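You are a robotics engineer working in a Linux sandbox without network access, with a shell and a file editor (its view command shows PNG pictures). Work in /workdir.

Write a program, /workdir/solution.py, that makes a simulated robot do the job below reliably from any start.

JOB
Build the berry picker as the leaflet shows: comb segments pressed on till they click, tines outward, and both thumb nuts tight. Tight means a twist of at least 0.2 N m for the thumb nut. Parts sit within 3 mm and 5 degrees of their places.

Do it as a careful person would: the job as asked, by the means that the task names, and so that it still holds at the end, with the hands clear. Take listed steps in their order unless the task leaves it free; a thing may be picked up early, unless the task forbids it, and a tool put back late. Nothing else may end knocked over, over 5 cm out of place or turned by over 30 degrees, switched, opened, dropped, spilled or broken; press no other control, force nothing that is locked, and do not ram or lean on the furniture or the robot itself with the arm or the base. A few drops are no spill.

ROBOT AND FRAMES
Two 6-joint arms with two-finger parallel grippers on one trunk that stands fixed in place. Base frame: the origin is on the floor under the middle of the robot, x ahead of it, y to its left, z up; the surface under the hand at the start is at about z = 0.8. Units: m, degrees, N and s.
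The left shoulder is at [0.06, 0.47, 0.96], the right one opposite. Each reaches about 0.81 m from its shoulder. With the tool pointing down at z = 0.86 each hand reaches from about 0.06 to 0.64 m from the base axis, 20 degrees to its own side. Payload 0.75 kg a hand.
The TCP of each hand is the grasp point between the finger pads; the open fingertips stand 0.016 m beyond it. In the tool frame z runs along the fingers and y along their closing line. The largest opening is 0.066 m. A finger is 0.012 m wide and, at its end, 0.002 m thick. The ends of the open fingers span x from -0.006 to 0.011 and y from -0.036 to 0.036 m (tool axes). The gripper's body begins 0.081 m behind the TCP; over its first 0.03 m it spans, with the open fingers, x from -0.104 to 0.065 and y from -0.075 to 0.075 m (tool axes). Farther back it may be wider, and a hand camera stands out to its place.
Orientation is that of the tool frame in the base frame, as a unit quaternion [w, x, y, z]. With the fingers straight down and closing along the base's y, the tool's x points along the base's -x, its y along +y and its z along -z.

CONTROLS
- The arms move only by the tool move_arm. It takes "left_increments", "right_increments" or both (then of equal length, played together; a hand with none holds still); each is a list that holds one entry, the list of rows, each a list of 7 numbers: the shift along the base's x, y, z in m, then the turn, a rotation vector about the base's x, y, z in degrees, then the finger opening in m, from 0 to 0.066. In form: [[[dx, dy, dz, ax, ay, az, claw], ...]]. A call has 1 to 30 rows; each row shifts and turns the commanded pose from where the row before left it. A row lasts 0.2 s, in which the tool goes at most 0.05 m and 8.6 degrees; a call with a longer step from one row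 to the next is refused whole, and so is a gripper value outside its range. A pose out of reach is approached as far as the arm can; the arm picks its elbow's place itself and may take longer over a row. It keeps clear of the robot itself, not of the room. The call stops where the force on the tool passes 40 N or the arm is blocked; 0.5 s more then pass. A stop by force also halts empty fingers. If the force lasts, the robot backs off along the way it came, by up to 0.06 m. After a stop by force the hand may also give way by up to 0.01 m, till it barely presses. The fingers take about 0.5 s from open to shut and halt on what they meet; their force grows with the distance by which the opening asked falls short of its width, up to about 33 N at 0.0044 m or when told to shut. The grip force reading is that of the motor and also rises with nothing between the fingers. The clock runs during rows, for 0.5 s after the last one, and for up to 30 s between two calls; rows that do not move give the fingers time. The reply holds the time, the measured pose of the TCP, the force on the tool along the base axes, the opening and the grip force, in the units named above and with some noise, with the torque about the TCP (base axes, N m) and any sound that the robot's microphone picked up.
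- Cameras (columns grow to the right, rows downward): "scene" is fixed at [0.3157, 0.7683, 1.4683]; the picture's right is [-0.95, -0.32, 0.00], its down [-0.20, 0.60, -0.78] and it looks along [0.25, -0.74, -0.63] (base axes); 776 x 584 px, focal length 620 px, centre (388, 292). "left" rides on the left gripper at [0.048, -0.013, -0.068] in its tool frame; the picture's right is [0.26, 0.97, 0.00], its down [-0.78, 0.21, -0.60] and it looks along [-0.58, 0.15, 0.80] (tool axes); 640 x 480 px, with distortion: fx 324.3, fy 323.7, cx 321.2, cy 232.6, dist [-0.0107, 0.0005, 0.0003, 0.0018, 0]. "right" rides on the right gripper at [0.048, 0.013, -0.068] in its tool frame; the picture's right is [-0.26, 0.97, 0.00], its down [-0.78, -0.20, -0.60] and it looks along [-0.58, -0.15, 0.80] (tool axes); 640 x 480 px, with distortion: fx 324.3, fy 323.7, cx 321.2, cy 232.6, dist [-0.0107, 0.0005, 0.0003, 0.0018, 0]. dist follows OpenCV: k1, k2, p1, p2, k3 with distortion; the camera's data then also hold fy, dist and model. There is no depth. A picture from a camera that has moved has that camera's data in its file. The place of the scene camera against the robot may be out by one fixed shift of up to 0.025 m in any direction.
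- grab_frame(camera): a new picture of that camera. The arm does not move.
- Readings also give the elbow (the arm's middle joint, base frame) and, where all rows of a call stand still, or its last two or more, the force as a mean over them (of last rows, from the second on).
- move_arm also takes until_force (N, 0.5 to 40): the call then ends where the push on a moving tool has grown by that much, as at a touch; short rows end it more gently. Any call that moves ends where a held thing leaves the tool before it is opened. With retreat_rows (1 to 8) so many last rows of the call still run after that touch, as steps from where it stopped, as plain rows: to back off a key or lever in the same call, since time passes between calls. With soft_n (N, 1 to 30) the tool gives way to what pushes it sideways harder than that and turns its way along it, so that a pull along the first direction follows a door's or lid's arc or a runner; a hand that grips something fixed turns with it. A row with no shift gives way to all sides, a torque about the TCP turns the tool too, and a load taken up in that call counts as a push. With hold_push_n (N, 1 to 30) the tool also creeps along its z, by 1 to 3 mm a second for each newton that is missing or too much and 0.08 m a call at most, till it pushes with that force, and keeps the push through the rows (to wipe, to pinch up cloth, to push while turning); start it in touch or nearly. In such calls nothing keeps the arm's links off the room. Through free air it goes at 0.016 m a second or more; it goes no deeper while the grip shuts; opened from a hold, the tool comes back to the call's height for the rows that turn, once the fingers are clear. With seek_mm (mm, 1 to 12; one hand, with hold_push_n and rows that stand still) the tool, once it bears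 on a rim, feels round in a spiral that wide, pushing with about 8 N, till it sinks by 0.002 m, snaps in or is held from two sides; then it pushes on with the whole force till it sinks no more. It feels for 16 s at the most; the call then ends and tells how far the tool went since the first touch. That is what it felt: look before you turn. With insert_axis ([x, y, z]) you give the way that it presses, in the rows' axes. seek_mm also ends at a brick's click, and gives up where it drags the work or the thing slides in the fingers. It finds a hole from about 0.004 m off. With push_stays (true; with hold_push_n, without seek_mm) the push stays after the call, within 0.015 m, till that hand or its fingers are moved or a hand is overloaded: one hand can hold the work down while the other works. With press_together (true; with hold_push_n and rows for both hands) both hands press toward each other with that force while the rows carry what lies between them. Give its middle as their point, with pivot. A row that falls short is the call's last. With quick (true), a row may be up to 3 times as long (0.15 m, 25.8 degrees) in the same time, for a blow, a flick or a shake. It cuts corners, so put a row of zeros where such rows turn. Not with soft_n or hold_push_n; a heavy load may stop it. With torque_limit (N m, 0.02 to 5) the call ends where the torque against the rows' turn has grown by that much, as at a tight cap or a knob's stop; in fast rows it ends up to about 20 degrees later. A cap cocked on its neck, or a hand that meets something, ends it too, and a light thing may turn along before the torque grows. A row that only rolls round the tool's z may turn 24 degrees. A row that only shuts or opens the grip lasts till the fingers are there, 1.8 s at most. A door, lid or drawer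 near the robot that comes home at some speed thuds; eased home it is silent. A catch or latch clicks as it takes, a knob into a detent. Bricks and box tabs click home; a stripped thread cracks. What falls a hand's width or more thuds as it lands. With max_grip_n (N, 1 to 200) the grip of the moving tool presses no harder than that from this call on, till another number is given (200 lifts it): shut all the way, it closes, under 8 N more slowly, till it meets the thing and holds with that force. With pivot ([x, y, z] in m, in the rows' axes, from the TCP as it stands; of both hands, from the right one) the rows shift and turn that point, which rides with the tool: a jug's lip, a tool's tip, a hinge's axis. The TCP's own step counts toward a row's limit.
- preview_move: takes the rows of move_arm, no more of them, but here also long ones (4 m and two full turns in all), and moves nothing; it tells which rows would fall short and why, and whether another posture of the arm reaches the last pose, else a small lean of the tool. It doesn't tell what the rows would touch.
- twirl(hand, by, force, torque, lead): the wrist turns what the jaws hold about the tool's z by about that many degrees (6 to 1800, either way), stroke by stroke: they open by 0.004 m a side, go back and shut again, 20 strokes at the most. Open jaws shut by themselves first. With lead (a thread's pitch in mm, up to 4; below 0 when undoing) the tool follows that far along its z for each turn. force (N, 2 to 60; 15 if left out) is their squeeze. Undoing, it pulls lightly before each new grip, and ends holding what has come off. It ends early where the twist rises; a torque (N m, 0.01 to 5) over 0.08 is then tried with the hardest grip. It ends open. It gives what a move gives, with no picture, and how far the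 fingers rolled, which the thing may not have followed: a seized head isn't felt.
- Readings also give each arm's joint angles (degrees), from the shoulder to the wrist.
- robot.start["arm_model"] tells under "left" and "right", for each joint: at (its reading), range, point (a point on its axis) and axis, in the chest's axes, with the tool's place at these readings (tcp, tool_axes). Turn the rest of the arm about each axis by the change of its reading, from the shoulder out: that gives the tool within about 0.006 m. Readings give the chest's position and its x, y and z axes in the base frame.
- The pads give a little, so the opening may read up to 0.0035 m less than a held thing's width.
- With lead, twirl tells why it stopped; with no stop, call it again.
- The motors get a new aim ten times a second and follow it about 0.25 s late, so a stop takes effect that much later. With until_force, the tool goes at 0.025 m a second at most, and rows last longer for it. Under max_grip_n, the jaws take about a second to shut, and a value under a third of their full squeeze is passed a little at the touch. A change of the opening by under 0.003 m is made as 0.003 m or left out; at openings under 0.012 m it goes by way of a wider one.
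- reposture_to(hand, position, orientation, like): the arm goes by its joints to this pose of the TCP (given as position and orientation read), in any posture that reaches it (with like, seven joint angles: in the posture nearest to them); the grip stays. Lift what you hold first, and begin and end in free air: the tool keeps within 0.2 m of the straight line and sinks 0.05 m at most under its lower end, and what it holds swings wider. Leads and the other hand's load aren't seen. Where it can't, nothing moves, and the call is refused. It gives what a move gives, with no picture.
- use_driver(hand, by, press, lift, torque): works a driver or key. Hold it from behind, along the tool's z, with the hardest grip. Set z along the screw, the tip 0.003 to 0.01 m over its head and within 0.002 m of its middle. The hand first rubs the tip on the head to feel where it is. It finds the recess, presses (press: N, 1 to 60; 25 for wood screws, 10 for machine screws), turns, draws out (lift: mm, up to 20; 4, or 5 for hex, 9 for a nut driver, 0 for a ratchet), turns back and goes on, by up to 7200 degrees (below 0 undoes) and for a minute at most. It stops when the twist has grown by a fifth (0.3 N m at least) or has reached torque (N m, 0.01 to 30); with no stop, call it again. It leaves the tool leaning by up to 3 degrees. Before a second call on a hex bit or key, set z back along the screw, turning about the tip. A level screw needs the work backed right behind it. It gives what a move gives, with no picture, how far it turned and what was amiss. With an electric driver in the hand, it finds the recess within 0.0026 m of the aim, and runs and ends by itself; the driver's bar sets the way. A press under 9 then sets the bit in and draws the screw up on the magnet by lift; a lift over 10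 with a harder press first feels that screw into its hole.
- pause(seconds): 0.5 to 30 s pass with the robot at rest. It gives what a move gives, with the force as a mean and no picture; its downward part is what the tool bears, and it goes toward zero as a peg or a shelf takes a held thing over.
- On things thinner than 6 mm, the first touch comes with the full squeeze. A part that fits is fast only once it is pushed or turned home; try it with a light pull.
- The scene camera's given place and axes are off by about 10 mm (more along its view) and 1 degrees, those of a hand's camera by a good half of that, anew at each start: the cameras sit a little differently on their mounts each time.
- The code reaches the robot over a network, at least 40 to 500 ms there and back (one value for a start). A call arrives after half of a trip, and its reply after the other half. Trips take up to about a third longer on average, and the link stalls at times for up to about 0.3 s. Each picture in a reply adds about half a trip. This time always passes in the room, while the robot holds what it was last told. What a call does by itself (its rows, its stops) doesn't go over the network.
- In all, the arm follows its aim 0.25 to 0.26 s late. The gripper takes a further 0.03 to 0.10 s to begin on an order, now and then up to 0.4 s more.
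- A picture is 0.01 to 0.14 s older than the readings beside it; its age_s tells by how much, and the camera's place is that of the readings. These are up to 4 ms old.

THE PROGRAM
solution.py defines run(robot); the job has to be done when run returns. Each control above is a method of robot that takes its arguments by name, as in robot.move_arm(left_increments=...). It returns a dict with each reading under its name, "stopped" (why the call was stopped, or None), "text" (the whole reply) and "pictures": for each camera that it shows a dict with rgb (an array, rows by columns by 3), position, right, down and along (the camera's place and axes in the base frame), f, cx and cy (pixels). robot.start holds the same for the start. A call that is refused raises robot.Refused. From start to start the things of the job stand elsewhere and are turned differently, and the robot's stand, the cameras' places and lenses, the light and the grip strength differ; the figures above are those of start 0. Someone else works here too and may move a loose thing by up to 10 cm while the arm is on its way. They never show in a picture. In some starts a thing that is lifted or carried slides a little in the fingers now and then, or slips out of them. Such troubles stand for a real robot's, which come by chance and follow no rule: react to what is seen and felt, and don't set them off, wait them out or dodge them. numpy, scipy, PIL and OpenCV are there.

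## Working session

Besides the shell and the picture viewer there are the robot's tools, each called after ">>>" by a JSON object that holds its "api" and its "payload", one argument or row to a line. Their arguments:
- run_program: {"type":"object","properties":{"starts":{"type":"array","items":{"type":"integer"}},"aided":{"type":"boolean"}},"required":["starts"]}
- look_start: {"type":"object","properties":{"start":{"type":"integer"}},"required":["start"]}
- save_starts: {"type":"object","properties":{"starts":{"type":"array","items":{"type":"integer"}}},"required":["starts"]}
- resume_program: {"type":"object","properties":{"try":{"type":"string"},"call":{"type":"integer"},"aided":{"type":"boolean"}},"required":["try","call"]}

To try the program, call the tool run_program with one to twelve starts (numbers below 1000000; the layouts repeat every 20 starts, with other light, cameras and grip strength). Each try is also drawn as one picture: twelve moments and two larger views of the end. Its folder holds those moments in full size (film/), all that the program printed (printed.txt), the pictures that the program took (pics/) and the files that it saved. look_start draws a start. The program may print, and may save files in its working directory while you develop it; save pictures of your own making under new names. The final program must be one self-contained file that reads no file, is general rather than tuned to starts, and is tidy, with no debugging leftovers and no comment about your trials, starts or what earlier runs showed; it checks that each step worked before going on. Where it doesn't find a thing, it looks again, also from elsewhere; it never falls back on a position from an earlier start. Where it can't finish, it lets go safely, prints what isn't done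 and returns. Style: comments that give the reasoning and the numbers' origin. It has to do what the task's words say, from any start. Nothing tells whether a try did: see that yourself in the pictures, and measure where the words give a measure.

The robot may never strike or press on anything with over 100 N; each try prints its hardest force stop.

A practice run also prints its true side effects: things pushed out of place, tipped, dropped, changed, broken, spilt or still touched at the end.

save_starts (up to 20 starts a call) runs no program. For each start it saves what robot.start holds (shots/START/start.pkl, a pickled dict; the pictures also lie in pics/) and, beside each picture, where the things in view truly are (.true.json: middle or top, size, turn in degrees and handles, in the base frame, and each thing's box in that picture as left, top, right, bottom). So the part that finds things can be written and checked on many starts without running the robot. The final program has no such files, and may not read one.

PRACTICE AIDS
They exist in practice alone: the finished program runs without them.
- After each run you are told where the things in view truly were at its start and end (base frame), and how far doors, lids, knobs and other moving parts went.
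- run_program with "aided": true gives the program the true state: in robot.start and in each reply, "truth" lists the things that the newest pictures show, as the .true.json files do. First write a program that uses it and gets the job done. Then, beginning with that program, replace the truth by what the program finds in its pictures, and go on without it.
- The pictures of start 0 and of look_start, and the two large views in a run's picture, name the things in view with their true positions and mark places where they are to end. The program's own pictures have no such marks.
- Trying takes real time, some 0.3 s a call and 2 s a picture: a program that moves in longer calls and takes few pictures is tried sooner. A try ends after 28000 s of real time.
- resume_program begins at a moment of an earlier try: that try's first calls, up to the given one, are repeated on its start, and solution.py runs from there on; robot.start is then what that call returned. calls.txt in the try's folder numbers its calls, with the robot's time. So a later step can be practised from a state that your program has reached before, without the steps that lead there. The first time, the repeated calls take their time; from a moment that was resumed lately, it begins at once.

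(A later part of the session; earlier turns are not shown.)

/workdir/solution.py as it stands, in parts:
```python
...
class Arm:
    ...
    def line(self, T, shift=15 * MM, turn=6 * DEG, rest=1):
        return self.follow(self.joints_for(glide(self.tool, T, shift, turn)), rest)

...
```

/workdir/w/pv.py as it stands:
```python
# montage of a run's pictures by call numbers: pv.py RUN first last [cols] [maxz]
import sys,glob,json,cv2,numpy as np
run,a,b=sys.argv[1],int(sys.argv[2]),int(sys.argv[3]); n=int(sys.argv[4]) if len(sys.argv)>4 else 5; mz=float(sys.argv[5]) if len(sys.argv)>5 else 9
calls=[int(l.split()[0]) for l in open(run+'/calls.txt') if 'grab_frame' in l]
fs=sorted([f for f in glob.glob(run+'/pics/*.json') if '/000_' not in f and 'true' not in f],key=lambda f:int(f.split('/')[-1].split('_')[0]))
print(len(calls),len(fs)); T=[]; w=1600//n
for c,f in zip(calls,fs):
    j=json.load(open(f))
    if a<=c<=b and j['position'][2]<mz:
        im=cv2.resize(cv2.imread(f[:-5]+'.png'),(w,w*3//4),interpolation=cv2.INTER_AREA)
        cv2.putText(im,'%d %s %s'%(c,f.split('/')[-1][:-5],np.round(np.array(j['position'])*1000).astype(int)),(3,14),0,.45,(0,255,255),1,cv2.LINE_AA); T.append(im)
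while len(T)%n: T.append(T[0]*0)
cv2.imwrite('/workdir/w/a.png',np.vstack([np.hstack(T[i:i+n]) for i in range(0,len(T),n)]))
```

>>> {"api": "run_program", "payload": {
  "starts": [3035,3037,3038,3039,3040,3041,3042,3043,3044,3045,3046]
}}

```text
start 3035: the program ran to its end; ended at 1505 s after 850 calls; force stops 0; side effects: none; picture: runs/051_start3035/film.png
truly, at the start (base frame, m): clamp bar middle [0.515, -0.061, 0.829], turned 10.0 degrees; picker side middle [0.555, 0.335, 0.852], turned -90.0 degrees; picker side middle [0.555, 0.275, 0.852], turned -90.0 degrees; picker back middle [0.605, -0.195, 0.852], turned -90.0 degrees; berry gate middle [0.555, -0.195, 0.847], turned -90.0 degrees; handle plate middle [0.385, -0.225, 0.84], turned -90.0 degrees; comb segment middle [0.412, 0.358, 0.824], turned 81.0 degrees; comb segment middle [0.298, 0.081, 0.824], turned -4.0 degrees; comb segment middle [0.549, 0.398, 0.824], turned 84.0 degrees; comb segment middle [0.395, 0.263, 0.824], turned -90.0 degrees; comb segment middle [0.326, 0.194, 0.824], turned -52.0 degrees; comb segment middle [0.522, 0.194, 0.824], turned 134.0 degrees; thumb nut middle [0.392, -0.119, 0.823], turned 35.0 degrees; thumb nut middle [0.378, -0.043, 0.823], turned 155.0 degrees; picker floor middle [0.475, 0.055, 0.862], turned -90.0 degrees; picker work board middle [0.495, 0.055, 0.807], turned -90.0 degrees
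truly, at the end (base frame, m): clamp bar middle [0.367, 0.036, 0.839], turned 71.0 degrees; picker side middle [0.438, 0.077, 0.856], turned -109.0 degrees; picker side middle [0.398, -0.04, 0.856], turned -109.0 degrees; berry gate middle [0.39, 0.028, 0.86], turned -109.0 degrees; handle plate middle [0.428, 0.015, 0.912], turned 71.0 degrees; comb segment middle [0.321, 0.023, 0.834], turned -109.0 degrees; comb segment middle [0.345, 0.091, 0.834], turned -109.0 degrees; comb segment middle [0.316, 0.006, 0.834], turned -109.0 degrees; comb segment middle [0.339, 0.074, 0.834], turned -109.0 degrees; comb segment middle [0.327, 0.04, 0.834], turned -109.0 degrees; comb segment middle [0.333, 0.057, 0.834], turned -109.0 degrees; thumb nut middle [0.449, 0.073, 0.903], turned -51.0 degrees; thumb nut middle [0.409, -0.044, 0.903], turned -108.0 degrees; grow bag rim middle [0.479, 0.636, 0.993]
In its place: comb segment
In its place: comb segment
In its place: comb segment
In its place: comb segment
In its place: comb segment
In its place: comb segment
In its place: clamp bar
In its place: side
In its place: side
In its place: back
In its place: gate
In its place: handle plate
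In its place: thumb nut
The thumb nut is tight, at about 0.32 N m.
In its place: thumb nut
Trying again: the floor has turned with the nut
The thumb nut is tight, at about 0.38 N m.
The gate hangs about 0.3 mm off the middle.
The berry picker is built.

start 3037: the program ran to its end; ended at 1681 s after 857 calls; force stops 0; side effects: none; picture: runs/051_start3037/film.png
truly, at the start (base frame, m): clamp bar middle [0.485, -0.217, 0.829], turned -74.0 degrees; picker side middle [0.555, 0.285, 0.852], turned -90.0 degrees; picker side middle [0.555, 0.225, 0.852], turned -90.0 degrees; picker back middle [0.605, -0.245, 0.852], turned -90.0 degrees; berry gate middle [0.555, -0.245, 0.847], turned -90.0 degrees; handle plate middle [0.364, -0.332, 0.84], turned -174.0 degrees; comb segment middle [0.367, 0.373, 0.824], turned 67.0 degrees; comb segment middle [0.394, 0.309, 0.824], turned -90.0 degrees; comb segment middle [0.386, 0.244, 0.824], turned 137.0 degrees; comb segment middle [0.545, 0.377, 0.824], turned 80.0 degrees; comb segment middle [0.394, 0.165, 0.824], turned -90.0 degrees; comb segment middle [0.387, 0.124, 0.824], turned -76.0 degrees; thumb nut middle [0.378, -0.116, 0.823], turned -163.0 degrees; thumb nut middle [0.424, -0.205, 0.823], turned -111.0 degrees; picker floor middle [0.475, 0.005, 0.862], turned -90.0 degrees; picker work board middle [0.495, 0.005, 0.807], turned -90.0 degrees
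truly, at the end (base frame, m): clamp bar middle [0.382, -0.006, 0.839], turned 91.0 degrees; picker side middle [0.437, -0.066, 0.856], turned -89.0 degrees; picker side middle [0.436, 0.057, 0.856], turned -89.0 degrees; berry gate middle [0.406, -0.006, 0.86], turned -90.0 degrees; handle plate middle [0.447, -0.005, 0.912], turned 91.0 degrees; comb segment middle [0.344, -0.033, 0.834], turned -89.0 degrees; comb segment middle [0.343, 0.021, 0.834], turned -89.0 degrees; comb segment middle [0.344, -0.015, 0.834], turned -89.0 degrees; comb segment middle [0.344, -0.051, 0.834], turned -89.0 degrees; comb segment middle [0.343, 0.039, 0.834], turned -89.0 degrees; comb segment middle [0.343, 0.003, 0.834], turned -89.0 degrees; thumb nut middle [0.448, -0.067, 0.903], turned 177.0 degrees; thumb nut middle [0.447, 0.056, 0.903], turned 123.0 degrees; grow bag rim middle [0.479, 0.586, 0.993]; open grow bag middle [0.479, 0.586, 0.876], turned -90.0 degrees
Trying again: the comb segment is not where it was
In its place: comb segment
In its place: comb segment
In its place: comb segment
In its place: comb segment
In its place: comb segment
In its place: comb segment
In its place: clamp bar
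In its place: side
In its place: side
In its place: back
In its place: gate
In its place: handle plate
In its place: thumb nut
The thumb nut is tight, at about 0.39 N m.
In its place: thumb nut
The thumb nut is tight, at about 0.34 N m.
The gate hangs about 0.4 mm off the middle.
The berry picker is built.

start 3038: the program ran to its end; ended at 1444 s after 820 calls; force stops 0; side effects: none; picture: runs/051_start3038/film.png
truly, at the start (base frame, m): clamp bar middle [0.435, -0.315, 0.829], turned -90.0 degrees; picker side middle [0.505, 0.235, 0.852], turned -90.0 degrees; picker side middle [0.505, 0.175, 0.852], turned -90.0 degrees; picker back middle [0.555, -0.295, 0.852], turned -90.0 degrees; berry gate middle [0.505, -0.295, 0.847], turned -90.0 degrees; handle plate middle [0.324, -0.415, 0.84], turned 130.0 degrees; comb segment middle [0.345, 0.307, 0.824], turned -90.0 degrees; comb segment middle [0.345, 0.259, 0.824], turned -90.0 degrees; comb segment middle [0.345, 0.211, 0.824], turned -90.0 degrees; comb segment middle [0.345, 0.163, 0.824], turned -90.0 degrees; comb segment middle [0.366, 0.076, 0.824], turned 54.0 degrees; comb segment middle [0.291, -0.021, 0.824], turned 178.0 degrees; thumb nut middle [0.325, -0.257, 0.823], turned 85.0 degrees; thumb nut middle [0.476, -0.15, 0.823], turned 129.0 degrees; picker floor middle [0.425, -0.045, 0.862], turned -90.0 degrees; picker work board middle [0.445, -0.045, 0.807], turned -90.0 degrees
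truly, at the end (base frame, m): clamp bar middle [0.363, -0.039, 0.839], turned -93.0 degrees; picker side middle [0.42, 0.019, 0.856], turned -93.0 degrees; picker side middle [0.414, -0.104, 0.856], turned -93.0 degrees; berry gate middle [0.387, -0.04, 0.86], turned 87.0 degrees; handle plate middle [0.428, -0.043, 0.912], turned -93.0 degrees; comb segment middle [0.322, -0.083, 0.834], turned -93.0 degrees; comb segment middle [0.323, -0.065, 0.834], turned -93.0 degrees; comb segment middle [0.326, -0.011, 0.834], turned -93.0 degrees; comb segment middle [0.324, -0.047, 0.834], turned -93.0 degrees; comb segment middle [0.325, -0.029, 0.834], turned -93.0 degrees; comb segment middle [0.327, 0.007, 0.834], turned -93.0 degrees; thumb nut middle [0.426, -0.104, 0.903], turned 46.0 degrees; thumb nut middle [0.432, 0.019, 0.903], turned 34.0 degrees; grow bag rim middle [0.429, 0.536, 0.993]; open grow bag middle [0.429, 0.536, 0.876], turned -90.0 degrees; back wall block middle [0.53, -0.295, 0.824], turned -90.0 degrees
In its place: comb segment
In its place: comb segment
In its place: comb segment
In its place: comb segment
In its place: comb segment
In its place: comb segment
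In its place: clamp bar
In its place: side
In its place: side
In its place: back
In its place: gate
In its place: handle plate
In its place: thumb nut
The thumb nut is tight, at about 0.36 N m.
In its place: thumb nut
The thumb nut is tight, at about 0.36 N m.
The gate hangs about 0.6 mm off the middle.
The berry picker is built.

start 3039: the program ran to its end; ended at 1750 s after 900 calls; force stops 0; side effects: none; picture: runs/051_start3039/film.png
truly, at the start (base frame, m): clamp bar middle [0.401, -0.152, 0.829], turned 5.0 degrees; picker side middle [0.505, 0.235, 0.852], turned -90.0 degrees; picker side middle [0.505, 0.175, 0.852], turned -90.0 degrees; picker back middle [0.555, -0.295, 0.852], turned -90.0 degrees; berry gate middle [0.505, -0.295, 0.847], turned -90.0 degrees; handle plate middle [0.359, -0.363, 0.84], turned 3.0 degrees; comb segment middle [0.345, 0.307, 0.824], turned -90.0 degrees; comb segment middle [0.345, 0.259, 0.824], turned -90.0 degrees; comb segment middle [0.253, 0.099, 0.824], turned -17.0 degrees; comb segment middle [0.286, -0.068, 0.824], turned -173.0 degrees; comb segment middle [0.342, 0.155, 0.824], turned -43.0 degrees; comb segment middle [0.281, 0.007, 0.824], turned 90.0 degrees; thumb nut middle [0.473, 0.064, 0.823], turned -9.0 degrees; thumb nut middle [0.456, -0.21, 0.823], turned 171.0 degrees; picker floor middle [0.425, -0.045, 0.862], turned -90.0 degrees; picker work board middle [0.445, -0.045, 0.807], turned -90.0 degrees
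truly, at the end (base frame, m): clamp bar middle [0.371, -0.045, 0.839], turned -86.0 degrees; picker side middle [0.421, 0.02, 0.856], turned -86.0 degrees; picker side middle [0.429, -0.103, 0.856], turned -86.0 degrees; berry gate middle [0.395, -0.042, 0.86], turned 94.0 degrees; handle plate middle [0.436, -0.041, 0.912], turned -86.0 degrees; comb segment middle [0.336, -0.093, 0.834], turned -86.0 degrees; comb segment middle [0.334, -0.075, 0.834], turned -86.0 degrees; comb segment middle [0.333, -0.057, 0.834], turned -86.0 degrees; comb segment middle [0.33, -0.021, 0.834], turned -86.0 degrees; comb segment middle [0.332, -0.039, 0.834], turned -86.0 degrees; comb segment middle [0.329, -0.003, 0.834], turned -86.0 degrees; thumb nut middle [0.432, 0.021, 0.903], turned -3.0 degrees; thumb nut middle [0.441, -0.102, 0.903], turned 151.0 degrees; grow bag rim middle [0.429, 0.536, 0.993]; open grow bag middle [0.429, 0.536, 0.876], turned -90.0 degrees; back wall block middle [0.528, -0.295, 0.824], turned -90.0 degrees
In its place: comb segment
In its place: comb segment
Trying again: the comb segment is not where it was
In its place: comb segment
In its place: comb segment
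In its place: comb segment
In its place: comb segment
Trying again: the clamp bar has slipped out of the fingers
In its place: clamp bar
In its place: side
In its place: side
In its place: back
In its place: gate
In its place: handle plate
In its place: thumb nut
The thumb nut is tight, at about 0.44 N m.
In its place: thumb nut
The thumb nut is tight, at about 0.45 N m.
The gate hangs about 0.8 mm off the middle.
The berry picker is built.

start 3040: the program ran to its end; ended at 1610 s after 804 calls; force stops 0; side effects: none; picture: runs/051_start3040/film.png
truly, at the start (base frame, m): clamp bar middle [0.485, -0.265, 0.829], turned -90.0 degrees; picker side middle [0.555, 0.285, 0.852], turned -90.0 degrees; picker side middle [0.555, 0.225, 0.852], turned -90.0 degrees; picker back middle [0.605, -0.245, 0.852], turned -90.0 degrees; berry gate middle [0.555, -0.245, 0.847], turned -90.0 degrees; handle plate middle [0.376, -0.284, 0.84], turned -143.0 degrees; comb segment middle [0.368, 0.363, 0.824], turned 119.0 degrees; comb segment middle [0.375, -0.052, 0.824], turned -13.0 degrees; comb segment middle [0.403, 0.235, 0.824], turned 78.0 degrees; comb segment middle [0.464, 0.13, 0.824], turned -113.0 degrees; comb segment middle [0.347, 0.122, 0.824], turned 79.0 degrees; thumb nut middle [0.295, -0.163, 0.823], turned -102.0 degrees; thumb nut middle [0.521, -0.095, 0.823], turned -1.0 degrees; picker floor middle [0.475, 0.005, 0.862], turned -90.0 degrees; picker work board middle [0.495, 0.005, 0.807], turned -90.0 degrees; back wall block middle [0.58, -0.245, 0.824], turned -90.0 degrees
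truly, at the end (base frame, m): clamp bar middle [0.387, -0.005, 0.839], turned -89.0 degrees; picker side middle [0.44, 0.057, 0.856], turned -88.0 degrees; picker side middle [0.443, -0.066, 0.856], turned -88.0 degrees; berry gate middle [0.412, -0.005, 0.86], turned -88.0 degrees; handle plate middle [0.453, -0.004, 0.912], turned 91.0 degrees; comb segment middle [0.349, -0.033, 0.834], turned -89.0 degrees; comb segment middle [0.348, -0.015, 0.834], turned -89.0 degrees; comb segment middle [0.347, 0.039, 0.834], turned -89.0 degrees; comb segment middle [0.349, -0.051, 0.834], turned -89.0 degrees; comb segment middle [0.348, 0.003, 0.834], turned -89.0 degrees; comb segment middle [0.347, 0.021, 0.834], turned -89.0 degrees; thumb nut middle [0.451, 0.058, 0.903], turned -119.0 degrees; thumb nut middle [0.454, -0.065, 0.903], turned -97.0 degrees; grow bag rim middle [0.479, 0.586, 0.993]; open grow bag middle [0.479, 0.586, 0.876], turned -90.0 degrees
In its place: comb segment
In its place: comb segment
In its place: comb segment
In its place: comb segment
In its place: comb segment
In its place: comb segment
In its place: clamp bar
In its place: side
In its place: side
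In its place: back
In its place: gate
In its place: handle plate
In its place: thumb nut
The thumb nut is tight, at about 0.33 N m.
In its place: thumb nut
The thumb nut is tight, at about 0.37 N m.
The gate hangs about 0.2 mm off the middle.
The berry picker is built.

start 3041: the program ran to its end; ended at 1852 s after 986 calls; force stops 0; side effects: none; picture: runs/051_start3041/film.png
truly, at the start (base frame, m): clamp bar middle [0.485, -0.365, 0.829], turned -90.0 degrees; picker side middle [0.555, 0.185, 0.852], turned -90.0 degrees; picker side middle [0.555, 0.125, 0.852], turned -90.0 degrees; picker back middle [0.605, -0.345, 0.852], turned -90.0 degrees; berry gate middle [0.555, -0.345, 0.847], turned -90.0 degrees; handle plate middle [0.385, -0.375, 0.84], turned -90.0 degrees; comb segment middle [0.394, 0.257, 0.824], turned -90.0 degrees; comb segment middle [0.394, 0.209, 0.824], turned -90.0 degrees; comb segment middle [0.344, -0.07, 0.824], turned -107.0 degrees; comb segment middle [0.488, 0.05, 0.824], turned 174.0 degrees; comb segment middle [0.397, 0.117, 0.824], turned 6.0 degrees; comb segment middle [0.394, 0.017, 0.824], turned -90.0 degrees; thumb nut middle [0.325, -0.188, 0.823], turned -140.0 degrees; thumb nut middle [0.356, -0.134, 0.823], turned 16.0 degrees; picker floor middle [0.475, -0.095, 0.862], turned -90.0 degrees; picker work board middle [0.495, -0.095, 0.807], turned -90.0 degrees
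truly, at the end (base frame, m): clamp bar middle [0.389, -0.06, 0.839], turned -87.0 degrees; picker side middle [0.446, -0.118, 0.856], turned -87.0 degrees; picker side middle [0.44, 0.004, 0.856], turned -87.0 degrees; berry gate middle [0.414, -0.058, 0.86], turned 93.0 degrees; handle plate middle [0.454, -0.056, 0.912], turned 93.0 degrees; comb segment middle [0.353, -0.106, 0.834], turned -87.0 degrees; comb segment middle [0.352, -0.088, 0.834], turned -87.0 degrees; comb segment middle [0.348, -0.016, 0.834], turned -87.0 degrees; comb segment middle [0.349, -0.034, 0.834], turned -87.0 degrees; comb segment middle [0.35, -0.052, 0.834], turned -87.0 degrees; comb segment middle [0.351, -0.07, 0.834], turned -87.0 degrees; thumb nut middle [0.452, 0.005, 0.903], turned -84.0 degrees; thumb nut middle [0.457, -0.118, 0.903], turned 103.0 degrees; grow bag rim middle [0.479, 0.486, 0.993]; open grow bag middle [0.479, 0.486, 0.876], turned -90.0 degrees
In its place: comb segment
In its place: comb segment
In its place: comb segment
In its place: comb segment
Trying again: the comb segment is not where it was
In its place: comb segment
In its place: comb segment
In its place: clamp bar
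In its place: side
Trying again: the side does not go on
In its place: side
In its place: back
In its place: gate
In its place: handle plate
In its place: thumb nut
The thumb nut is tight, at about 0.40 N m.
In its place: thumb nut
The thumb nut is tight, at about 0.32 N m.
The gate hangs about 0.7 mm off the middle.
The berry picker is built.

start 3042: the program ran to its end; ended at 1552 s after 544 calls; force stops 0; side effects: none; picture: runs/051_start3042/film.png
truly, at the start (base frame, m): clamp bar middle [0.435, -0.315, 0.829], turned -90.0 degrees; picker side middle [0.505, 0.235, 0.852], turned -90.0 degrees; picker side middle [0.505, 0.175, 0.852], turned -90.0 degrees; picker back middle [0.555, -0.295, 0.852], turned -90.0 degrees; berry gate middle [0.505, -0.295, 0.847], turned -90.0 degrees; handle plate middle [0.314, -0.358, 0.84], turned -156.0 degrees; comb segment middle [0.397, 0.311, 0.824], turned 80.0 degrees; comb segment middle [0.501, 0.104, 0.824], turned 58.0 degrees; comb segment middle [0.345, 0.211, 0.824], turned -90.0 degrees; comb segment middle [0.288, 0.166, 0.824], turned -84.0 degrees; comb segment middle [0.345, 0.115, 0.824], turned -90.0 degrees; comb segment middle [0.288, -0.161, 0.824], turned -89.0 degrees; thumb nut middle [0.282, -0.089, 0.823], turned -2.0 degrees; thumb nut middle [0.25, 0.032, 0.823], turned -71.0 degrees; picker floor middle [0.425, -0.045, 0.862], turned -90.0 degrees; picker work board middle [0.445, -0.045, 0.807], turned -90.0 degrees
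truly, at the end (base frame, m): clamp bar middle [0.371, -0.047, 0.856], turned -89.0 degrees; picker side middle [0.505, 0.235, 0.852], turned -90.0 degrees; picker side middle [0.505, 0.175, 0.852], turned -90.0 degrees; picker back middle [0.555, -0.295, 0.852], turned -90.0 degrees; berry gate middle [0.505, -0.295, 0.847], turned -90.0 degrees; handle plate middle [0.314, -0.358, 0.84], turned -156.0 degrees; comb segment middle [0.33, -0.071, 0.834], turned -90.0 degrees; comb segment middle [0.33, -0.035, 0.834], turned -90.0 degrees; comb segment middle [0.33, -0.053, 0.834], turned -90.0 degrees; comb segment middle [0.33, -0.089, 0.835], turned -90.0 degrees; comb segment middle [0.33, 0.001, 0.834], turned -90.0 degrees; comb segment middle [0.33, -0.017, 0.834], turned -90.0 degrees; thumb nut middle [0.25, 0.032, 0.823], turned -71.0 degrees; grow bag rim middle [0.429, 0.536, 0.993]; open grow bag middle [0.429, 0.536, 0.876], turned -90.0 degrees; back wall block middle [0.53, -0.295, 0.824], turned -90.0 degrees
In its place: comb segment
In its place: comb segment
In its place: comb segment
In its place: comb segment
In its place: comb segment
In its place: comb segment
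Trying again: the clamp bar has slipped out of the fingers
Trying again: the clamp bar is not where it was
Trying again: no bar can be brought to its place
Trying again: no bar can be brought to its place
Trying again: no bar can be brought to its place
Trying again: no bar can be brought to its place
Trying again: the right arm was stopped on its way
Trying again: the left arm was stopped on its way
Trying again: the clamp bar is not between the fingers
Giving up: a step has gone wrong 9 times
Not done: 1 x clamp bar not built in; 2 x side not built in; 1 x back not built in; 1 x gate not built in; 1 x handle plate not built in; 2 x thumb nut not built in

start 3043: the program ran to its end; ended at 1326 s after 818 calls; force stops 0; side effects: none; picture: runs/051_start3043/film.png
truly, at the start (base frame, m): clamp bar middle [0.435, -0.315, 0.829], turned -90.0 degrees; picker side middle [0.505, 0.235, 0.852], turned -90.0 degrees; picker side middle [0.505, 0.175, 0.852], turned -90.0 degrees; picker back middle [0.555, -0.295, 0.852], turned -90.0 degrees; berry gate middle [0.505, -0.295, 0.847], turned -90.0 degrees; handle plate middle [0.319, -0.319, 0.84], turned -54.0 degrees; comb segment middle [0.285, 0.296, 0.824], turned -101.0 degrees; comb segment middle [0.331, -0.007, 0.824], turned 9.0 degrees; comb segment middle [0.345, 0.211, 0.824], turned -90.0 degrees; comb segment middle [0.4, 0.305, 0.824], turned -73.0 degrees; comb segment middle [0.472, 0.082, 0.824], turned 77.0 degrees; comb segment middle [0.286, -0.175, 0.824], turned 82.0 degrees; thumb nut middle [0.452, -0.166, 0.823], turned -62.0 degrees; thumb nut middle [0.278, 0.022, 0.823], turned 128.0 degrees; picker floor middle [0.425, -0.045, 0.862], turned -90.0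 degrees; picker work board middle [0.445, -0.045, 0.807], turned -90.0 degrees
truly, at the end (base frame, m): clamp bar middle [0.368, -0.034, 0.839], turned -95.0 degrees; picker side middle [0.427, 0.022, 0.856], turned -95.0 degrees; picker side middle [0.415, -0.1, 0.856], turned -95.0 degrees; berry gate middle [0.392, -0.035, 0.86], turned 84.0 degrees; handle plate middle [0.432, -0.04, 0.912], turned 84.0 degrees; comb segment middle [0.326, -0.057, 0.834], turned -95.0 degrees; comb segment middle [0.333, 0.014, 0.834], turned -95.0 degrees; comb segment middle [0.328, -0.039, 0.834], turned -95.0 degrees; comb segment middle [0.325, -0.075, 0.834], turned -95.0 degrees; comb segment middle [0.33, -0.021, 0.834], turned -95.0 degrees; comb segment middle [0.331, -0.003, 0.834], turned -95.0 degrees; thumb nut middle [0.427, -0.101, 0.903], turned -86.0 degrees; thumb nut middle [0.438, 0.021, 0.903], turned 156.0 degrees; grow bag rim middle [0.429, 0.536, 0.993]; open grow bag middle [0.429, 0.536, 0.876], turned -90.0 degrees; back wall block middle [0.529, -0.295, 0.824], turned -90.0 degrees
In its place: comb segment
In its place: comb segment
In its place: comb segment
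In its place: comb segment
In its place: comb segment
In its place: comb segment
In its place: clamp bar
In its place: side
In its place: side
In its place: back
In its place: gate
In its place: handle plate
In its place: thumb nut
The thumb nut is tight, at about 0.31 N m.
In its place: thumb nut
The thumb nut is tight, at about 0.33 N m.
The gate hangs about 0.7 mm off the middle.
The berry picker is built.

start 3044: the program ran to its end; ended at 1411 s after 846 calls; force stops 0; side effects: none; picture: runs/051_start3044/film.png
truly, at the start (base frame, m): clamp bar middle [0.426, -0.256, 0.829], turned 78.0 degrees; picker side middle [0.505, 0.235, 0.852], turned -90.0 degrees; picker side middle [0.505, 0.175, 0.852], turned -90.0 degrees; picker back middle [0.555, -0.295, 0.852], turned -90.0 degrees; berry gate middle [0.505, -0.295, 0.847], turned -90.0 degrees; handle plate middle [0.335, -0.325, 0.84], turned -90.0 degrees; comb segment middle [0.386, 0.304, 0.824], turned -79.0 degrees; comb segment middle [0.345, 0.259, 0.824], turned -90.0 degrees; comb segment middle [0.495, 0.066, 0.824], turned 98.0 degrees; comb segment middle [0.254, 0.27, 0.824], turned -173.0 degrees; comb segment middle [0.345, 0.115, 0.824], turned -90.0 degrees; comb segment middle [0.38, 0.069, 0.824], turned 78.0 degrees; thumb nut middle [0.317, 0.022, 0.823], turned -180.0 degrees; thumb nut middle [0.247, -0.21, 0.823], turned 138.0 degrees; picker floor middle [0.425, -0.045, 0.862], turned -90.0 degrees; side wall block middle [0.515, 0.205, 0.824], turned 0.0 degrees
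truly, at the end (base frame, m): clamp bar middle [0.369, -0.04, 0.839], turned -92.0 degrees; picker side middle [0.425, 0.02, 0.856], turned -93.0 degrees; picker side middle [0.421, -0.102, 0.856], turned -93.0 degrees; berry gate middle [0.393, -0.041, 0.86], turned 88.0 degrees; handle plate middle [0.434, -0.041, 0.912], turned 88.0 degrees; comb segment middle [0.329, -0.083, 0.834], turned -92.0 degrees; comb segment middle [0.33, -0.047, 0.834], turned -92.0 degrees; comb segment middle [0.33, -0.065, 0.834], turned -92.0 degrees; comb segment middle [0.332, 0.007, 0.834], turned -92.0 degrees; comb segment middle [0.331, -0.011, 0.834], turned -92.0 degrees; comb segment middle [0.331, -0.029, 0.834], turned -92.0 degrees; thumb nut middle [0.437, 0.019, 0.903], turned -144.0 degrees; thumb nut middle [0.432, -0.104, 0.903], turned 113.0 degrees; grow bag rim middle [0.429, 0.536, 0.993]; open grow bag middle [0.429, 0.536, 0.876], turned -90.0 degrees; back wall block middle [0.528, -0.295, 0.824], turned -91.0 degrees
In its place: comb segment
In its place: comb segment
In its place: comb segment
In its place: comb segment
In its place: comb segment
In its place: comb segment
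In its place: clamp bar
In its place: side
In its place: side
In its place: back
In its place: gate
In its place: handle plate
In its place: thumb nut
The thumb nut is tight, at about 0.37 N m.
In its place: thumb nut
The thumb nut is tight, at about 0.38 N m.
The gate hangs about 0.6 mm off the middle.
The berry picker is built.

start 3045: the program ran to its end; ended at 1636 s after 985 calls; force stops 0; side effects: none; picture: runs/051_start3045/film.png
truly, at the start (base frame, m): clamp bar middle [0.526, -0.411, 0.829], turned 118.0 degrees; picker side middle [0.605, 0.185, 0.852], turned -90.0 degrees; picker side middle [0.605, 0.125, 0.852], turned -90.0 degrees; picker back middle [0.655, -0.345, 0.852], turned -90.0 degrees; berry gate middle [0.605, -0.345, 0.847], turned -90.0 degrees; handle plate middle [0.395, -0.295, 0.84], turned 94.0 degrees; comb segment middle [0.462, 0.308, 0.809], turned -87.0 degrees; comb segment middle [0.414, 0.109, 0.824], turned -90.0 degrees; comb segment middle [0.361, 0.253, 0.824], turned -29.0 degrees; comb segment middle [0.37, -0.086, 0.824], turned -24.0 degrees; comb segment middle [0.506, 0.209, 0.824], turned -165.0 degrees; comb segment middle [0.444, 0.017, 0.824], turned -90.0 degrees; thumb nut middle [0.51, -0.252, 0.823], turned 137.0 degrees; thumb nut middle [0.524, 0.049, 0.823], turned 77.0 degrees; picker floor middle [0.525, -0.095, 0.862], turned -90.0 degrees; picker work board middle [0.545, -0.095, 0.807], turned -90.0 degrees
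truly, at the end (base frame, m): clamp bar middle [0.382, -0.04, 0.839], turned 97.0 degrees; picker side middle [0.428, 0.028, 0.856], turned -84.0 degrees; picker side middle [0.442, -0.095, 0.856], turned -83.0 degrees; berry gate middle [0.406, -0.037, 0.86], turned 97.0 degrees; handle plate middle [0.446, -0.032, 0.912], turned -83.0 degrees; comb segment middle [0.348, -0.089, 0.834], turned -83.0 degrees; comb segment middle [0.342, -0.036, 0.834], turned -83.0 degrees; comb segment middle [0.344, -0.054, 0.834], turned -83.0 degrees; comb segment middle [0.338, 0.0, 0.834], turned -83.0 degrees; comb segment middle [0.346, -0.071, 0.834], turned -83.0 degrees; comb segment middle [0.34, -0.018, 0.834], turned -83.0 degrees; thumb nut middle [0.439, 0.029, 0.903], turned 40.0 degrees; thumb nut middle [0.454, -0.093, 0.903], turned 92.0 degrees; grow bag rim middle [0.529, 0.486, 0.993]; open grow bag middle [0.529, 0.486, 0.876], turned -90.0 degrees
In its place: comb segment
In its place: comb segment
In its place: comb segment
In its place: comb segment
In its place: comb segment
In its place: comb segment
In its place: clamp bar
In its place: side
In its place: side
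In its place: back
In its place: gate
In its place: handle plate
In its place: thumb nut
Trying again: the floor has turned with the nut
The thumb nut is tight, at about 0.41 N m.
In its place: thumb nut
The thumb nut is tight, at about 0.32 N m.
The gate hangs about 0.1 mm off the middle.
The berry picker is built.

start 3046: the program ran to its end; ended at 1467 s after 850 calls; force stops 0; side effects: none; picture: runs/051_start3046/film.png
truly, at the start (base frame, m): clamp bar middle [0.435, -0.215, 0.829], turned -90.0 degrees; picker side middle [0.505, 0.335, 0.852], turned -90.0 degrees; picker side middle [0.505, 0.275, 0.852], turned -90.0 degrees; picker back middle [0.555, -0.195, 0.852], turned -90.0 degrees; berry gate middle [0.505, -0.195, 0.847], turned -90.0 degrees; handle plate middle [0.317, -0.272, 0.84], turned -179.0 degrees; comb segment middle [0.345, 0.407, 0.824], turned -90.0 degrees; comb segment middle [0.345, 0.359, 0.824], turned -90.0 degrees; comb segment middle [0.345, 0.311, 0.824], turned -90.0 degrees; comb segment middle [0.342, 0.264, 0.824], turned -104.0 degrees; comb segment middle [0.359, 0.178, 0.824], turned -139.0 degrees; comb segment middle [0.268, 0.065, 0.824], turned 29.0 degrees; thumb nut middle [0.322, -0.076, 0.823], turned 169.0 degrees; thumb nut middle [0.462, -0.097, 0.823], turned 142.0 degrees; side wall block middle [0.515, 0.305, 0.824], turned 0.0 degrees; picker floor middle [0.425, 0.055, 0.862], turned -90.0 degrees
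truly, at the end (base frame, m): clamp bar middle [0.356, 0.022, 0.839], turned -92.0 degrees; picker side middle [0.408, -0.041, 0.856], turned -93.0 degrees; picker side middle [0.413, 0.081, 0.856], turned -92.0 degrees; berry gate middle [0.38, 0.019, 0.86], turned -93.0 degrees; handle plate middle [0.421, 0.019, 0.912], turned -93.0 degrees; comb segment middle [0.315, -0.021, 0.834], turned -92.0 degrees; comb segment middle [0.317, 0.033, 0.834], turned -92.0 degrees; comb segment middle [0.318, 0.051, 0.834], turned -92.0 degrees; comb segment middle [0.317, 0.015, 0.834], turned -92.0 degrees; comb segment middle [0.316, -0.003, 0.834], turned -92.0 degrees; comb segment middle [0.319, 0.068, 0.834], turned -92.0 degrees; thumb nut middle [0.424, 0.081, 0.903], turned 90.0 degrees; thumb nut middle [0.419, -0.042, 0.903], turned 148.0 degrees; grow bag rim middle [0.429, 0.636, 0.993]; side wall block middle [0.515, 0.306, 0.824], turned 0.0 degrees; back wall block middle [0.529, -0.195, 0.824], turned -90.0 degrees
In its place: comb segment
In its place: comb segment
In its place: comb segment
In its place: comb segment
In its place: comb segment
In its place: comb segment
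In its place: clamp bar
In its place: side
In its place: side
In its place: back
In its place: gate
In its place: handle plate
In its place: thumb nut
The thumb nut is tight, at about 0.39 N m.
Trying again: the thumb nut has slipped out of the fingers
In its place: thumb nut
The thumb nut is tight, at about 0.36 N m.
The gate hangs about 1.3 mm off the middle.
The berry picker is built.
```

```bash
cd /workdir; cmp solution.py w/final_v6.py && echo same; mkdir -p keep/051_start3042; cp -r runs/051_start3042/{calls.txt,printed.txt,pics,film,film.png} keep/051_start3042/; python - <<'EOF'
L=[l.split() for l in open('runs/051_start3042/calls.txt')]
t=0;line=''
for l in L:
    c={'move_arm':'m','grab_frame':'G','reposture_to':'R'}[l[3]]
    if int(l[0])>200:
        if c=='G': line+=' G%s'%l[0]+('\n' if len(line.split('\n')[-1])>150 else '')
        else: line+=' %s%.1f'%(c,float(l[1])-t)
    t=float(l[1])
print(line)
EOF
```

```text
same
 G201 R1.5 m2.0 m1.8 m1.7 m1.4 m1.3 m2.2 G209 m5.7 m4.0 G212 m2.1 G214 R1.1 R1.0 R1.0 m1.4 m2.3 G220 m5.5 G222 m2.1 R1.0 R1.3 m2.6 m6.2 G228 m2.5 G230 m1.8 G232
 m18.1 m2.6 m4.5 G236 m3.1 G238 m2.7 G240 m2.7 G242 m5.4 m3.9 G245 m3.1 G247 m3.1 G249 m3.3 G251 m22.0 G253 m7.2 m1.9 G256 m21.6 G258 m4.7 G260 m25.9 m3.6 G263
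 m2.4 G265 m2.1 m2.8 G268 m2.7 G270 m4.9 G272 m15.7 G274 m7.1 m2.8 G277 m15.8 m6.8 G280 m6.2 G282 m2.7 G284 m5.3 G286 m4.5 m4.0 G289 m3.2 G291 m2.9 G293 m2.7 G295
 m22.7 G297 m6.9 m2.4 G300 m21.0 m4.4 G303 m2.9 G305 m2.9 G307 m3.3 G309 m6.9 m4.0 G312 m2.7 G314 m2.9 G316 m2.3 G318 m22.7 m4.2 G321 m2.5 G323 m3.1 G325 m2.5 G327
 m6.9 m4.1 G330 m3.1 G332 m3.3 G334 m2.3 G336 m34.8 G338 m5.0 G340 m4.3 G342 m4.1 G344 m3.9 m4.8 G347 m5.3 G349 m3.7 m4.4 G352 m4.5 G354 m2.6 m4.4 G357 m4.4 G359
 m4.1 G361 m3.9 G363 m4.2 m3.9 G366 m4.1 G368 m4.3 G370 m4.5 G372 m33.5 m3.8 G375 m3.7 G377 m3.7 G379 m3.1 G381 m3.5 m4.1 G384 m3.1 G386 m2.9 G388 m2.5 G390
 m20.9 m6.9 m0.9 G394 m7.0 m3.2 G397 m23.3 G399 m2.7 G401 m2.7 G403 m2.1 G405 m4.9 m3.7 G408 m2.5 G410 m3.1 G412 m2.5 G414 m20.7 m4.4 G417 m3.1 G419 m2.9 G421
 m2.7 G423 m6.5 m6.7 m1.6 G427 m3.5 G429 m2.3 G431 m2.7 G433 m24.1 m1.5 m4.6 G437 m5.1 G439 m20.3 m4.2 G442 m6.4 G444 m19.8 m4.0 m4.1 G448 m3.1 G450 m2.9 G452
 m2.5 G454 m6.9 m1.1 m6.0 G458 m3.6 G460 m3.1 G462 m2.5 G464 m33.0 G466 m6.9 G468 m3.1 m4.8 G471 m5.2 G473 m4.9 G475 m4.1 G477 m4.1 m4.2 G480 m3.5 G482 m3.9 G484
 m4.5 G486 m4.5 G488 m4.9 G490 m3.5 m4.3 G493 m4.1 G495 m36.1 G497 m2.7 G499 m2.9 G501 m2.3 G503 m6.9 m4.2 G506 m1.3 R1.0 m5.0 m4.2 G511 m3.7 G513 m3.5 G515
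 m3.9 G517 m5.1 m4.2 G520 m2.7 G522 m3.3 G524 m3.7 G526 m20.9 m6.9 m1.6 R0.9 m7.9 m5.0 G533 m2.1 G535 m1.1 R1.0 R1.0 R1.0 m1.3 m1.4 m2.6 m5.3 m1.4
```

View /workdir/runs/051_start3042/film.png

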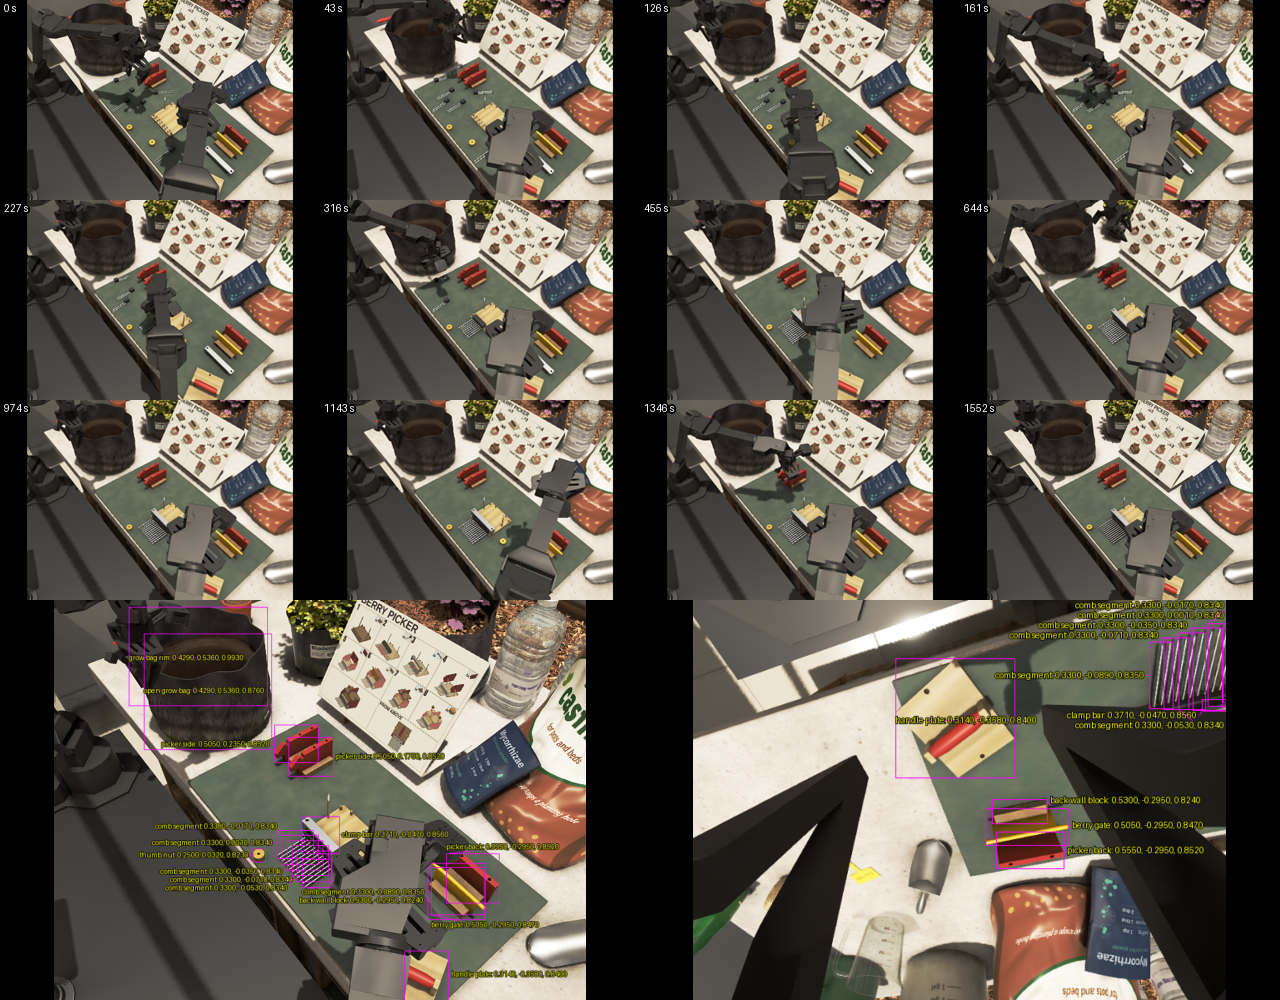

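```bash
cd /workdir; python w/pv.py runs/051_start3042 220 260 6; cp w/a.png w/b.png; python w/pv.py runs/051_start3042 503 540 6; sed -n 1,70p src/c_zparts.py; sed -n 145,214p src/c_zparts.py; cat w/t85.py | cut -c1-260
```

```text
194 194
194 194

# ---------------------------------------------------------------------------
# The parts, in mm, measured from many views of them. Each has its origin in the
# middle of its underside and the floor's axes: x from the comb to the back, z up.
# ---------------------------------------------------------------------------
PLATE = 9.0          # thickness of the floor and of the handle plate
WALL = 62.0          # height of the sides and the back
ROD_X, ROD_Y, ROD_TOP = 11.5, 61.5, 94.0
COMB_X, COMB_PITCH = -54.0, 18.0
BACK_X, NOTCH_X = 59.0, -30.0


def make_floor():
    s = Shape()
    s.box((-65, 65), (-68, 68), (0, PLATE), WOOD)
    for i, x in itertools.product(range(6), (COMB_X - 5.5, COMB_X + 5.5)):
        stud = (x, (i - 2.5) * COMB_PITCH)
        s.bar(stud, 2, PLATE, PLATE + 10, 2.35, METAL, pitch=4, cone=1.5)
        s.ring(np.r_[stud, PLATE + 10], Z, 1.4, METAL, 4)
    for (x, y), side in itertools.product([(COMB_X, ROD_Y), (50, ROD_Y), (BACK_X, 35)], (-1, 1)):
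        s.bar((x, side * y), 2, PLATE, PLATE + 14, 3.0, METAL, cone=1.2)
        s.ring(np.r_[x, side * y, PLATE + 13], Z, 2.9, METAL, 6)
    for side in (-1, 1):
        s.bar((ROD_X, side * ROD_Y), 2, PLATE, ROD_TOP, 2.75, METAL, cone=2)
        s.ring(np.r_[ROD_X, side * ROD_Y, ROD_TOP], Z, 1.9, METAL, 6)
    return s.done()


def make_comb():
    s = Shape()
    s.box((-11, 11), (-8.5, 8.5), (0, 18), BLACK, pitch=1.5)
    for y in (-4.5, 4.5):
        s.bar((y, 4.0), 0, -87, -11, 1.5, TINE, pitch=4)
    for x in (-5.5, 5.5):
        s.ring(np.r_[x, 0, 0], -Z, 2.6, HOLE, 8)
    return s.done()


def make_bar():
    s = Shape()
    s.prism([(-68, 0), (-55, 0), (-55, 19), (55, 19), (55, 0), (68, 0), (68, 28), (-68, 28)],
            0, -9.8, 9.8, METAL,
            [[(-68, 19), (68, 19), (68, 28), (-68, 28)],
             [(-68, 0), (-55, 0), (-55, 28), (-68, 28)], [(55, 0), (68, 0), (68, 28), (55, 28)]])
    for side in (-1, 1):
        s.ring(np.r_[0, side * ROD_Y, 28], Z, 3.5, HOLE)
        s.ring(np.r_[0, side * ROD_Y, 0], -Z, 3.5, HOLE)
    return s.done()


def make_side():
    s = Shape()
    s.prism([(0, -42), (28.3, -42), (28.3, -65), (41.5, -65), (WALL, -42), (WALL, -35), (53, -35),
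             (53, -25), (WALL, -25), (WALL, 65), (0, 65)], 1, -6.5, 6.5, RED,
            [[(0, -42), (53, -42), (53, 65), (0, 65)],
             [(28.3, -65), (41.5, -65), (WALL, -42), (WALL, -35), (28.3, -35)],
             [(28.3, -25), (WALL, -25), (WALL, 65), (28.3, 65)]])
    for x in (ROD_X, 50):
        s.ring(np.r_[x, 0, WALL], Z, 3.4, HOLE)
        s.ring(np.r_[x, 0, 0], -Z, 3.4, HOLE)
    return s.done()


def make_back():
    s = Shape()
    s.box((-6, 6), (-54, 54), (0, WALL), RED)
    for y in (-35, 35):
        s.ring(np.r_[0, y, WALL], Z, 3.4, HOLE)
    return s.done()



SHAPES = dict(board=make_board(), surroundings=make_surroundings(),
              floor=make_floor(), comb=make_comb(), bar=make_bar(), side=make_side(),
              back=make_back(), gate=make_gate(), lid=make_lid(), nut=make_nut(),
              flap=make_flap(), rack=make_rack(), space=make_space())


NAMES = dict(comb='comb segment', bar='clamp bar', side='side', back='back', gate='gate', lid='handle plate',
             nut='thumb nut')
# Where the parts belong on the floor, in the leaflet's order.
SEATS = dict(comb=[(COMB_X, (2.5 - i) * COMB_PITCH, PLATE) for i in range(6)],
             bar=[(COMB_X, 0, PLATE)],
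             side=[(0, ROD_Y, PLATE), (0, -ROD_Y, PLATE)],
             back=[(BACK_X, 0, PLATE)],
             gate=[(NOTCH_X, 0, PLATE + 53 + 3.9 - 48)],
             lid=[(ROD_X, 0, PLATE + WALL)],
             nut=[(ROD_X, ROD_Y, 2 * PLATE + WALL), (ROD_X, -ROD_Y, 2 * PLATE + WALL)])
# The way in, from where a part clears its neighbours: x and z from its seat, and a turn about z.
# The back and the gate have little play between the sides, so they go in askew and are squared in there.
WAYS_IN = dict(comb=[(0, 27, 0)], bar=[(0, 32, 0)], side=[(0, 102, 0)], lid=[(0, 40, 0)], nut=[(0, 31, 0)],
               back=[(-22, 74, 28), (-22, 42, 28), (-22, 38, 0), (0, 34, 0)],
               gate=[(0, 73, 26), (0, 34, 26), (0, 29, 0)])
# Where it has to be threaded on or in: the height above its seat, and the points of it that must hit.
ENTRIES = dict(comb=[(10, [(-11, 0, 0), (11, 0, 0)])],
               bar=[(15, [(0, -ROD_Y, 0), (0, ROD_Y, 0)])],
               side=[(85, [(ROD_X, 0, 0)]), (14, [(50, 0, 0)])],
               back=[(14, [(0, -35, 0), (0, 35, 0)])],
               gate=[(7, [(0, -ROD_Y, 48), (0, ROD_Y, 48)])],
               lid=[(23, [(0, -ROD_Y, 0), (0, ROD_Y, 0)])],
               nut=[(14, [(0, 0, 0)])])
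# How many turns about its z leave a part looking the same.
SYMMETRY = dict(board=2, floor=1, comb=1, side=1, bar=2, back=2, gate=2, lid=2, nut=24)
# The thin parts come standing in the slots of racks: a slot's pose in the part's frame.
SLOTS = dict(side=flat(10 * MM, 0, -6 * MM), back=flat(0, 0, -6 * MM, np.pi / 2), gate=flat(0, 0, -6 * MM, np.pi / 2))
# How a part may lie after a fall, as turns in degrees from upright: first the ways from which one
# quarter turn of a hand rights it, then those that take two.
FALLEN = dict(comb=([90 * X, -90 * X, 90 * Y], [180 * X]), bar=([90 * X], [90 * Y, 180 * X]),
              side=([90 * Y], [90 * X, -90 * X, 180 * X]), back=([90 * X], [90 * Y]),
              gate=([], [90 * Y]), nut=([90 * X], [180 * X]))
# A fallen gate is not righted, but laid into its notches as it is, and swings down by itself.
LAID_FLAT = pose(Z * 48 * MM, rot(-90 * DEG * Y)) @ pose(-Z * 48 * MM)


class Rest:
    """One way for a part to lie: its pose T over a spot on the board, and its shape so turned."""

    def __init__(self, kind, turn, quarters):
        self.T, self.quarters, self.shape = pose(turn=rot(turn * DEG)), quarters, Shape()
        self.T[:2, 3] = -self.T[:2, 2] * SHAPES[kind].middle[2]
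        self.T[2, 3] = -apply(self.T, SHAPES[kind].hull)[:, 2].min() if quarters else 0
        self.shape.add(SHAPES[kind], self.T)
        self.shape.done()


@functools.lru_cache(None)
def rests_of(kind):
    """Upright comes first."""
    return [Rest(kind, turn, quarters)
            for quarters, turns in enumerate(([0 * X], *FALLEN.get(kind, ()))) for turn in turns]


@functools.lru_cache(None)
def twins(kind):
    return np.array([pose(turn=rot(Z * 2 * np.pi * i / SYMMETRY[kind])) for i in range(SYMMETRY[kind])])


def rest_of(part):
    """Which of these ways a part lies."""
    return max(rests_of(part.kind), key=lambda rest: ((part.T @ twins(part.kind))[:, 2, :3] @ rest.T[2, :3]).max())
from replay import *
eng.note=lambda *a:None
sayy=eng.say
eng.say=lambda *a:None
run=sys.argv[1]
b=replay(run)
calls=[int(l.split()[0]) for l in open(run+'/calls.txt') if 'grab_frame' in l]
fs=Fake(run).files
st=dict(arms=[{k:v for k,v in a.__dict__.items() if k not in('robot','reply')} for a in b.arms],parts=[(p.kind,p.T) for p in b.parts],files=dict(zip(calls,fs)))
pickle.dump(st,open('st_'+run.split('start')[-1]+'.pkl','wb'))
for p in b.parts: print(p.kind,(p.T[:3,3]/MM).round(1),round(tilt_of(p.T)/DEG,1))
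for a in b.arms: print(a.errors[:6]/DEG,a.errors[6:9]/MM,a.errors[9:12]/DEG)
```

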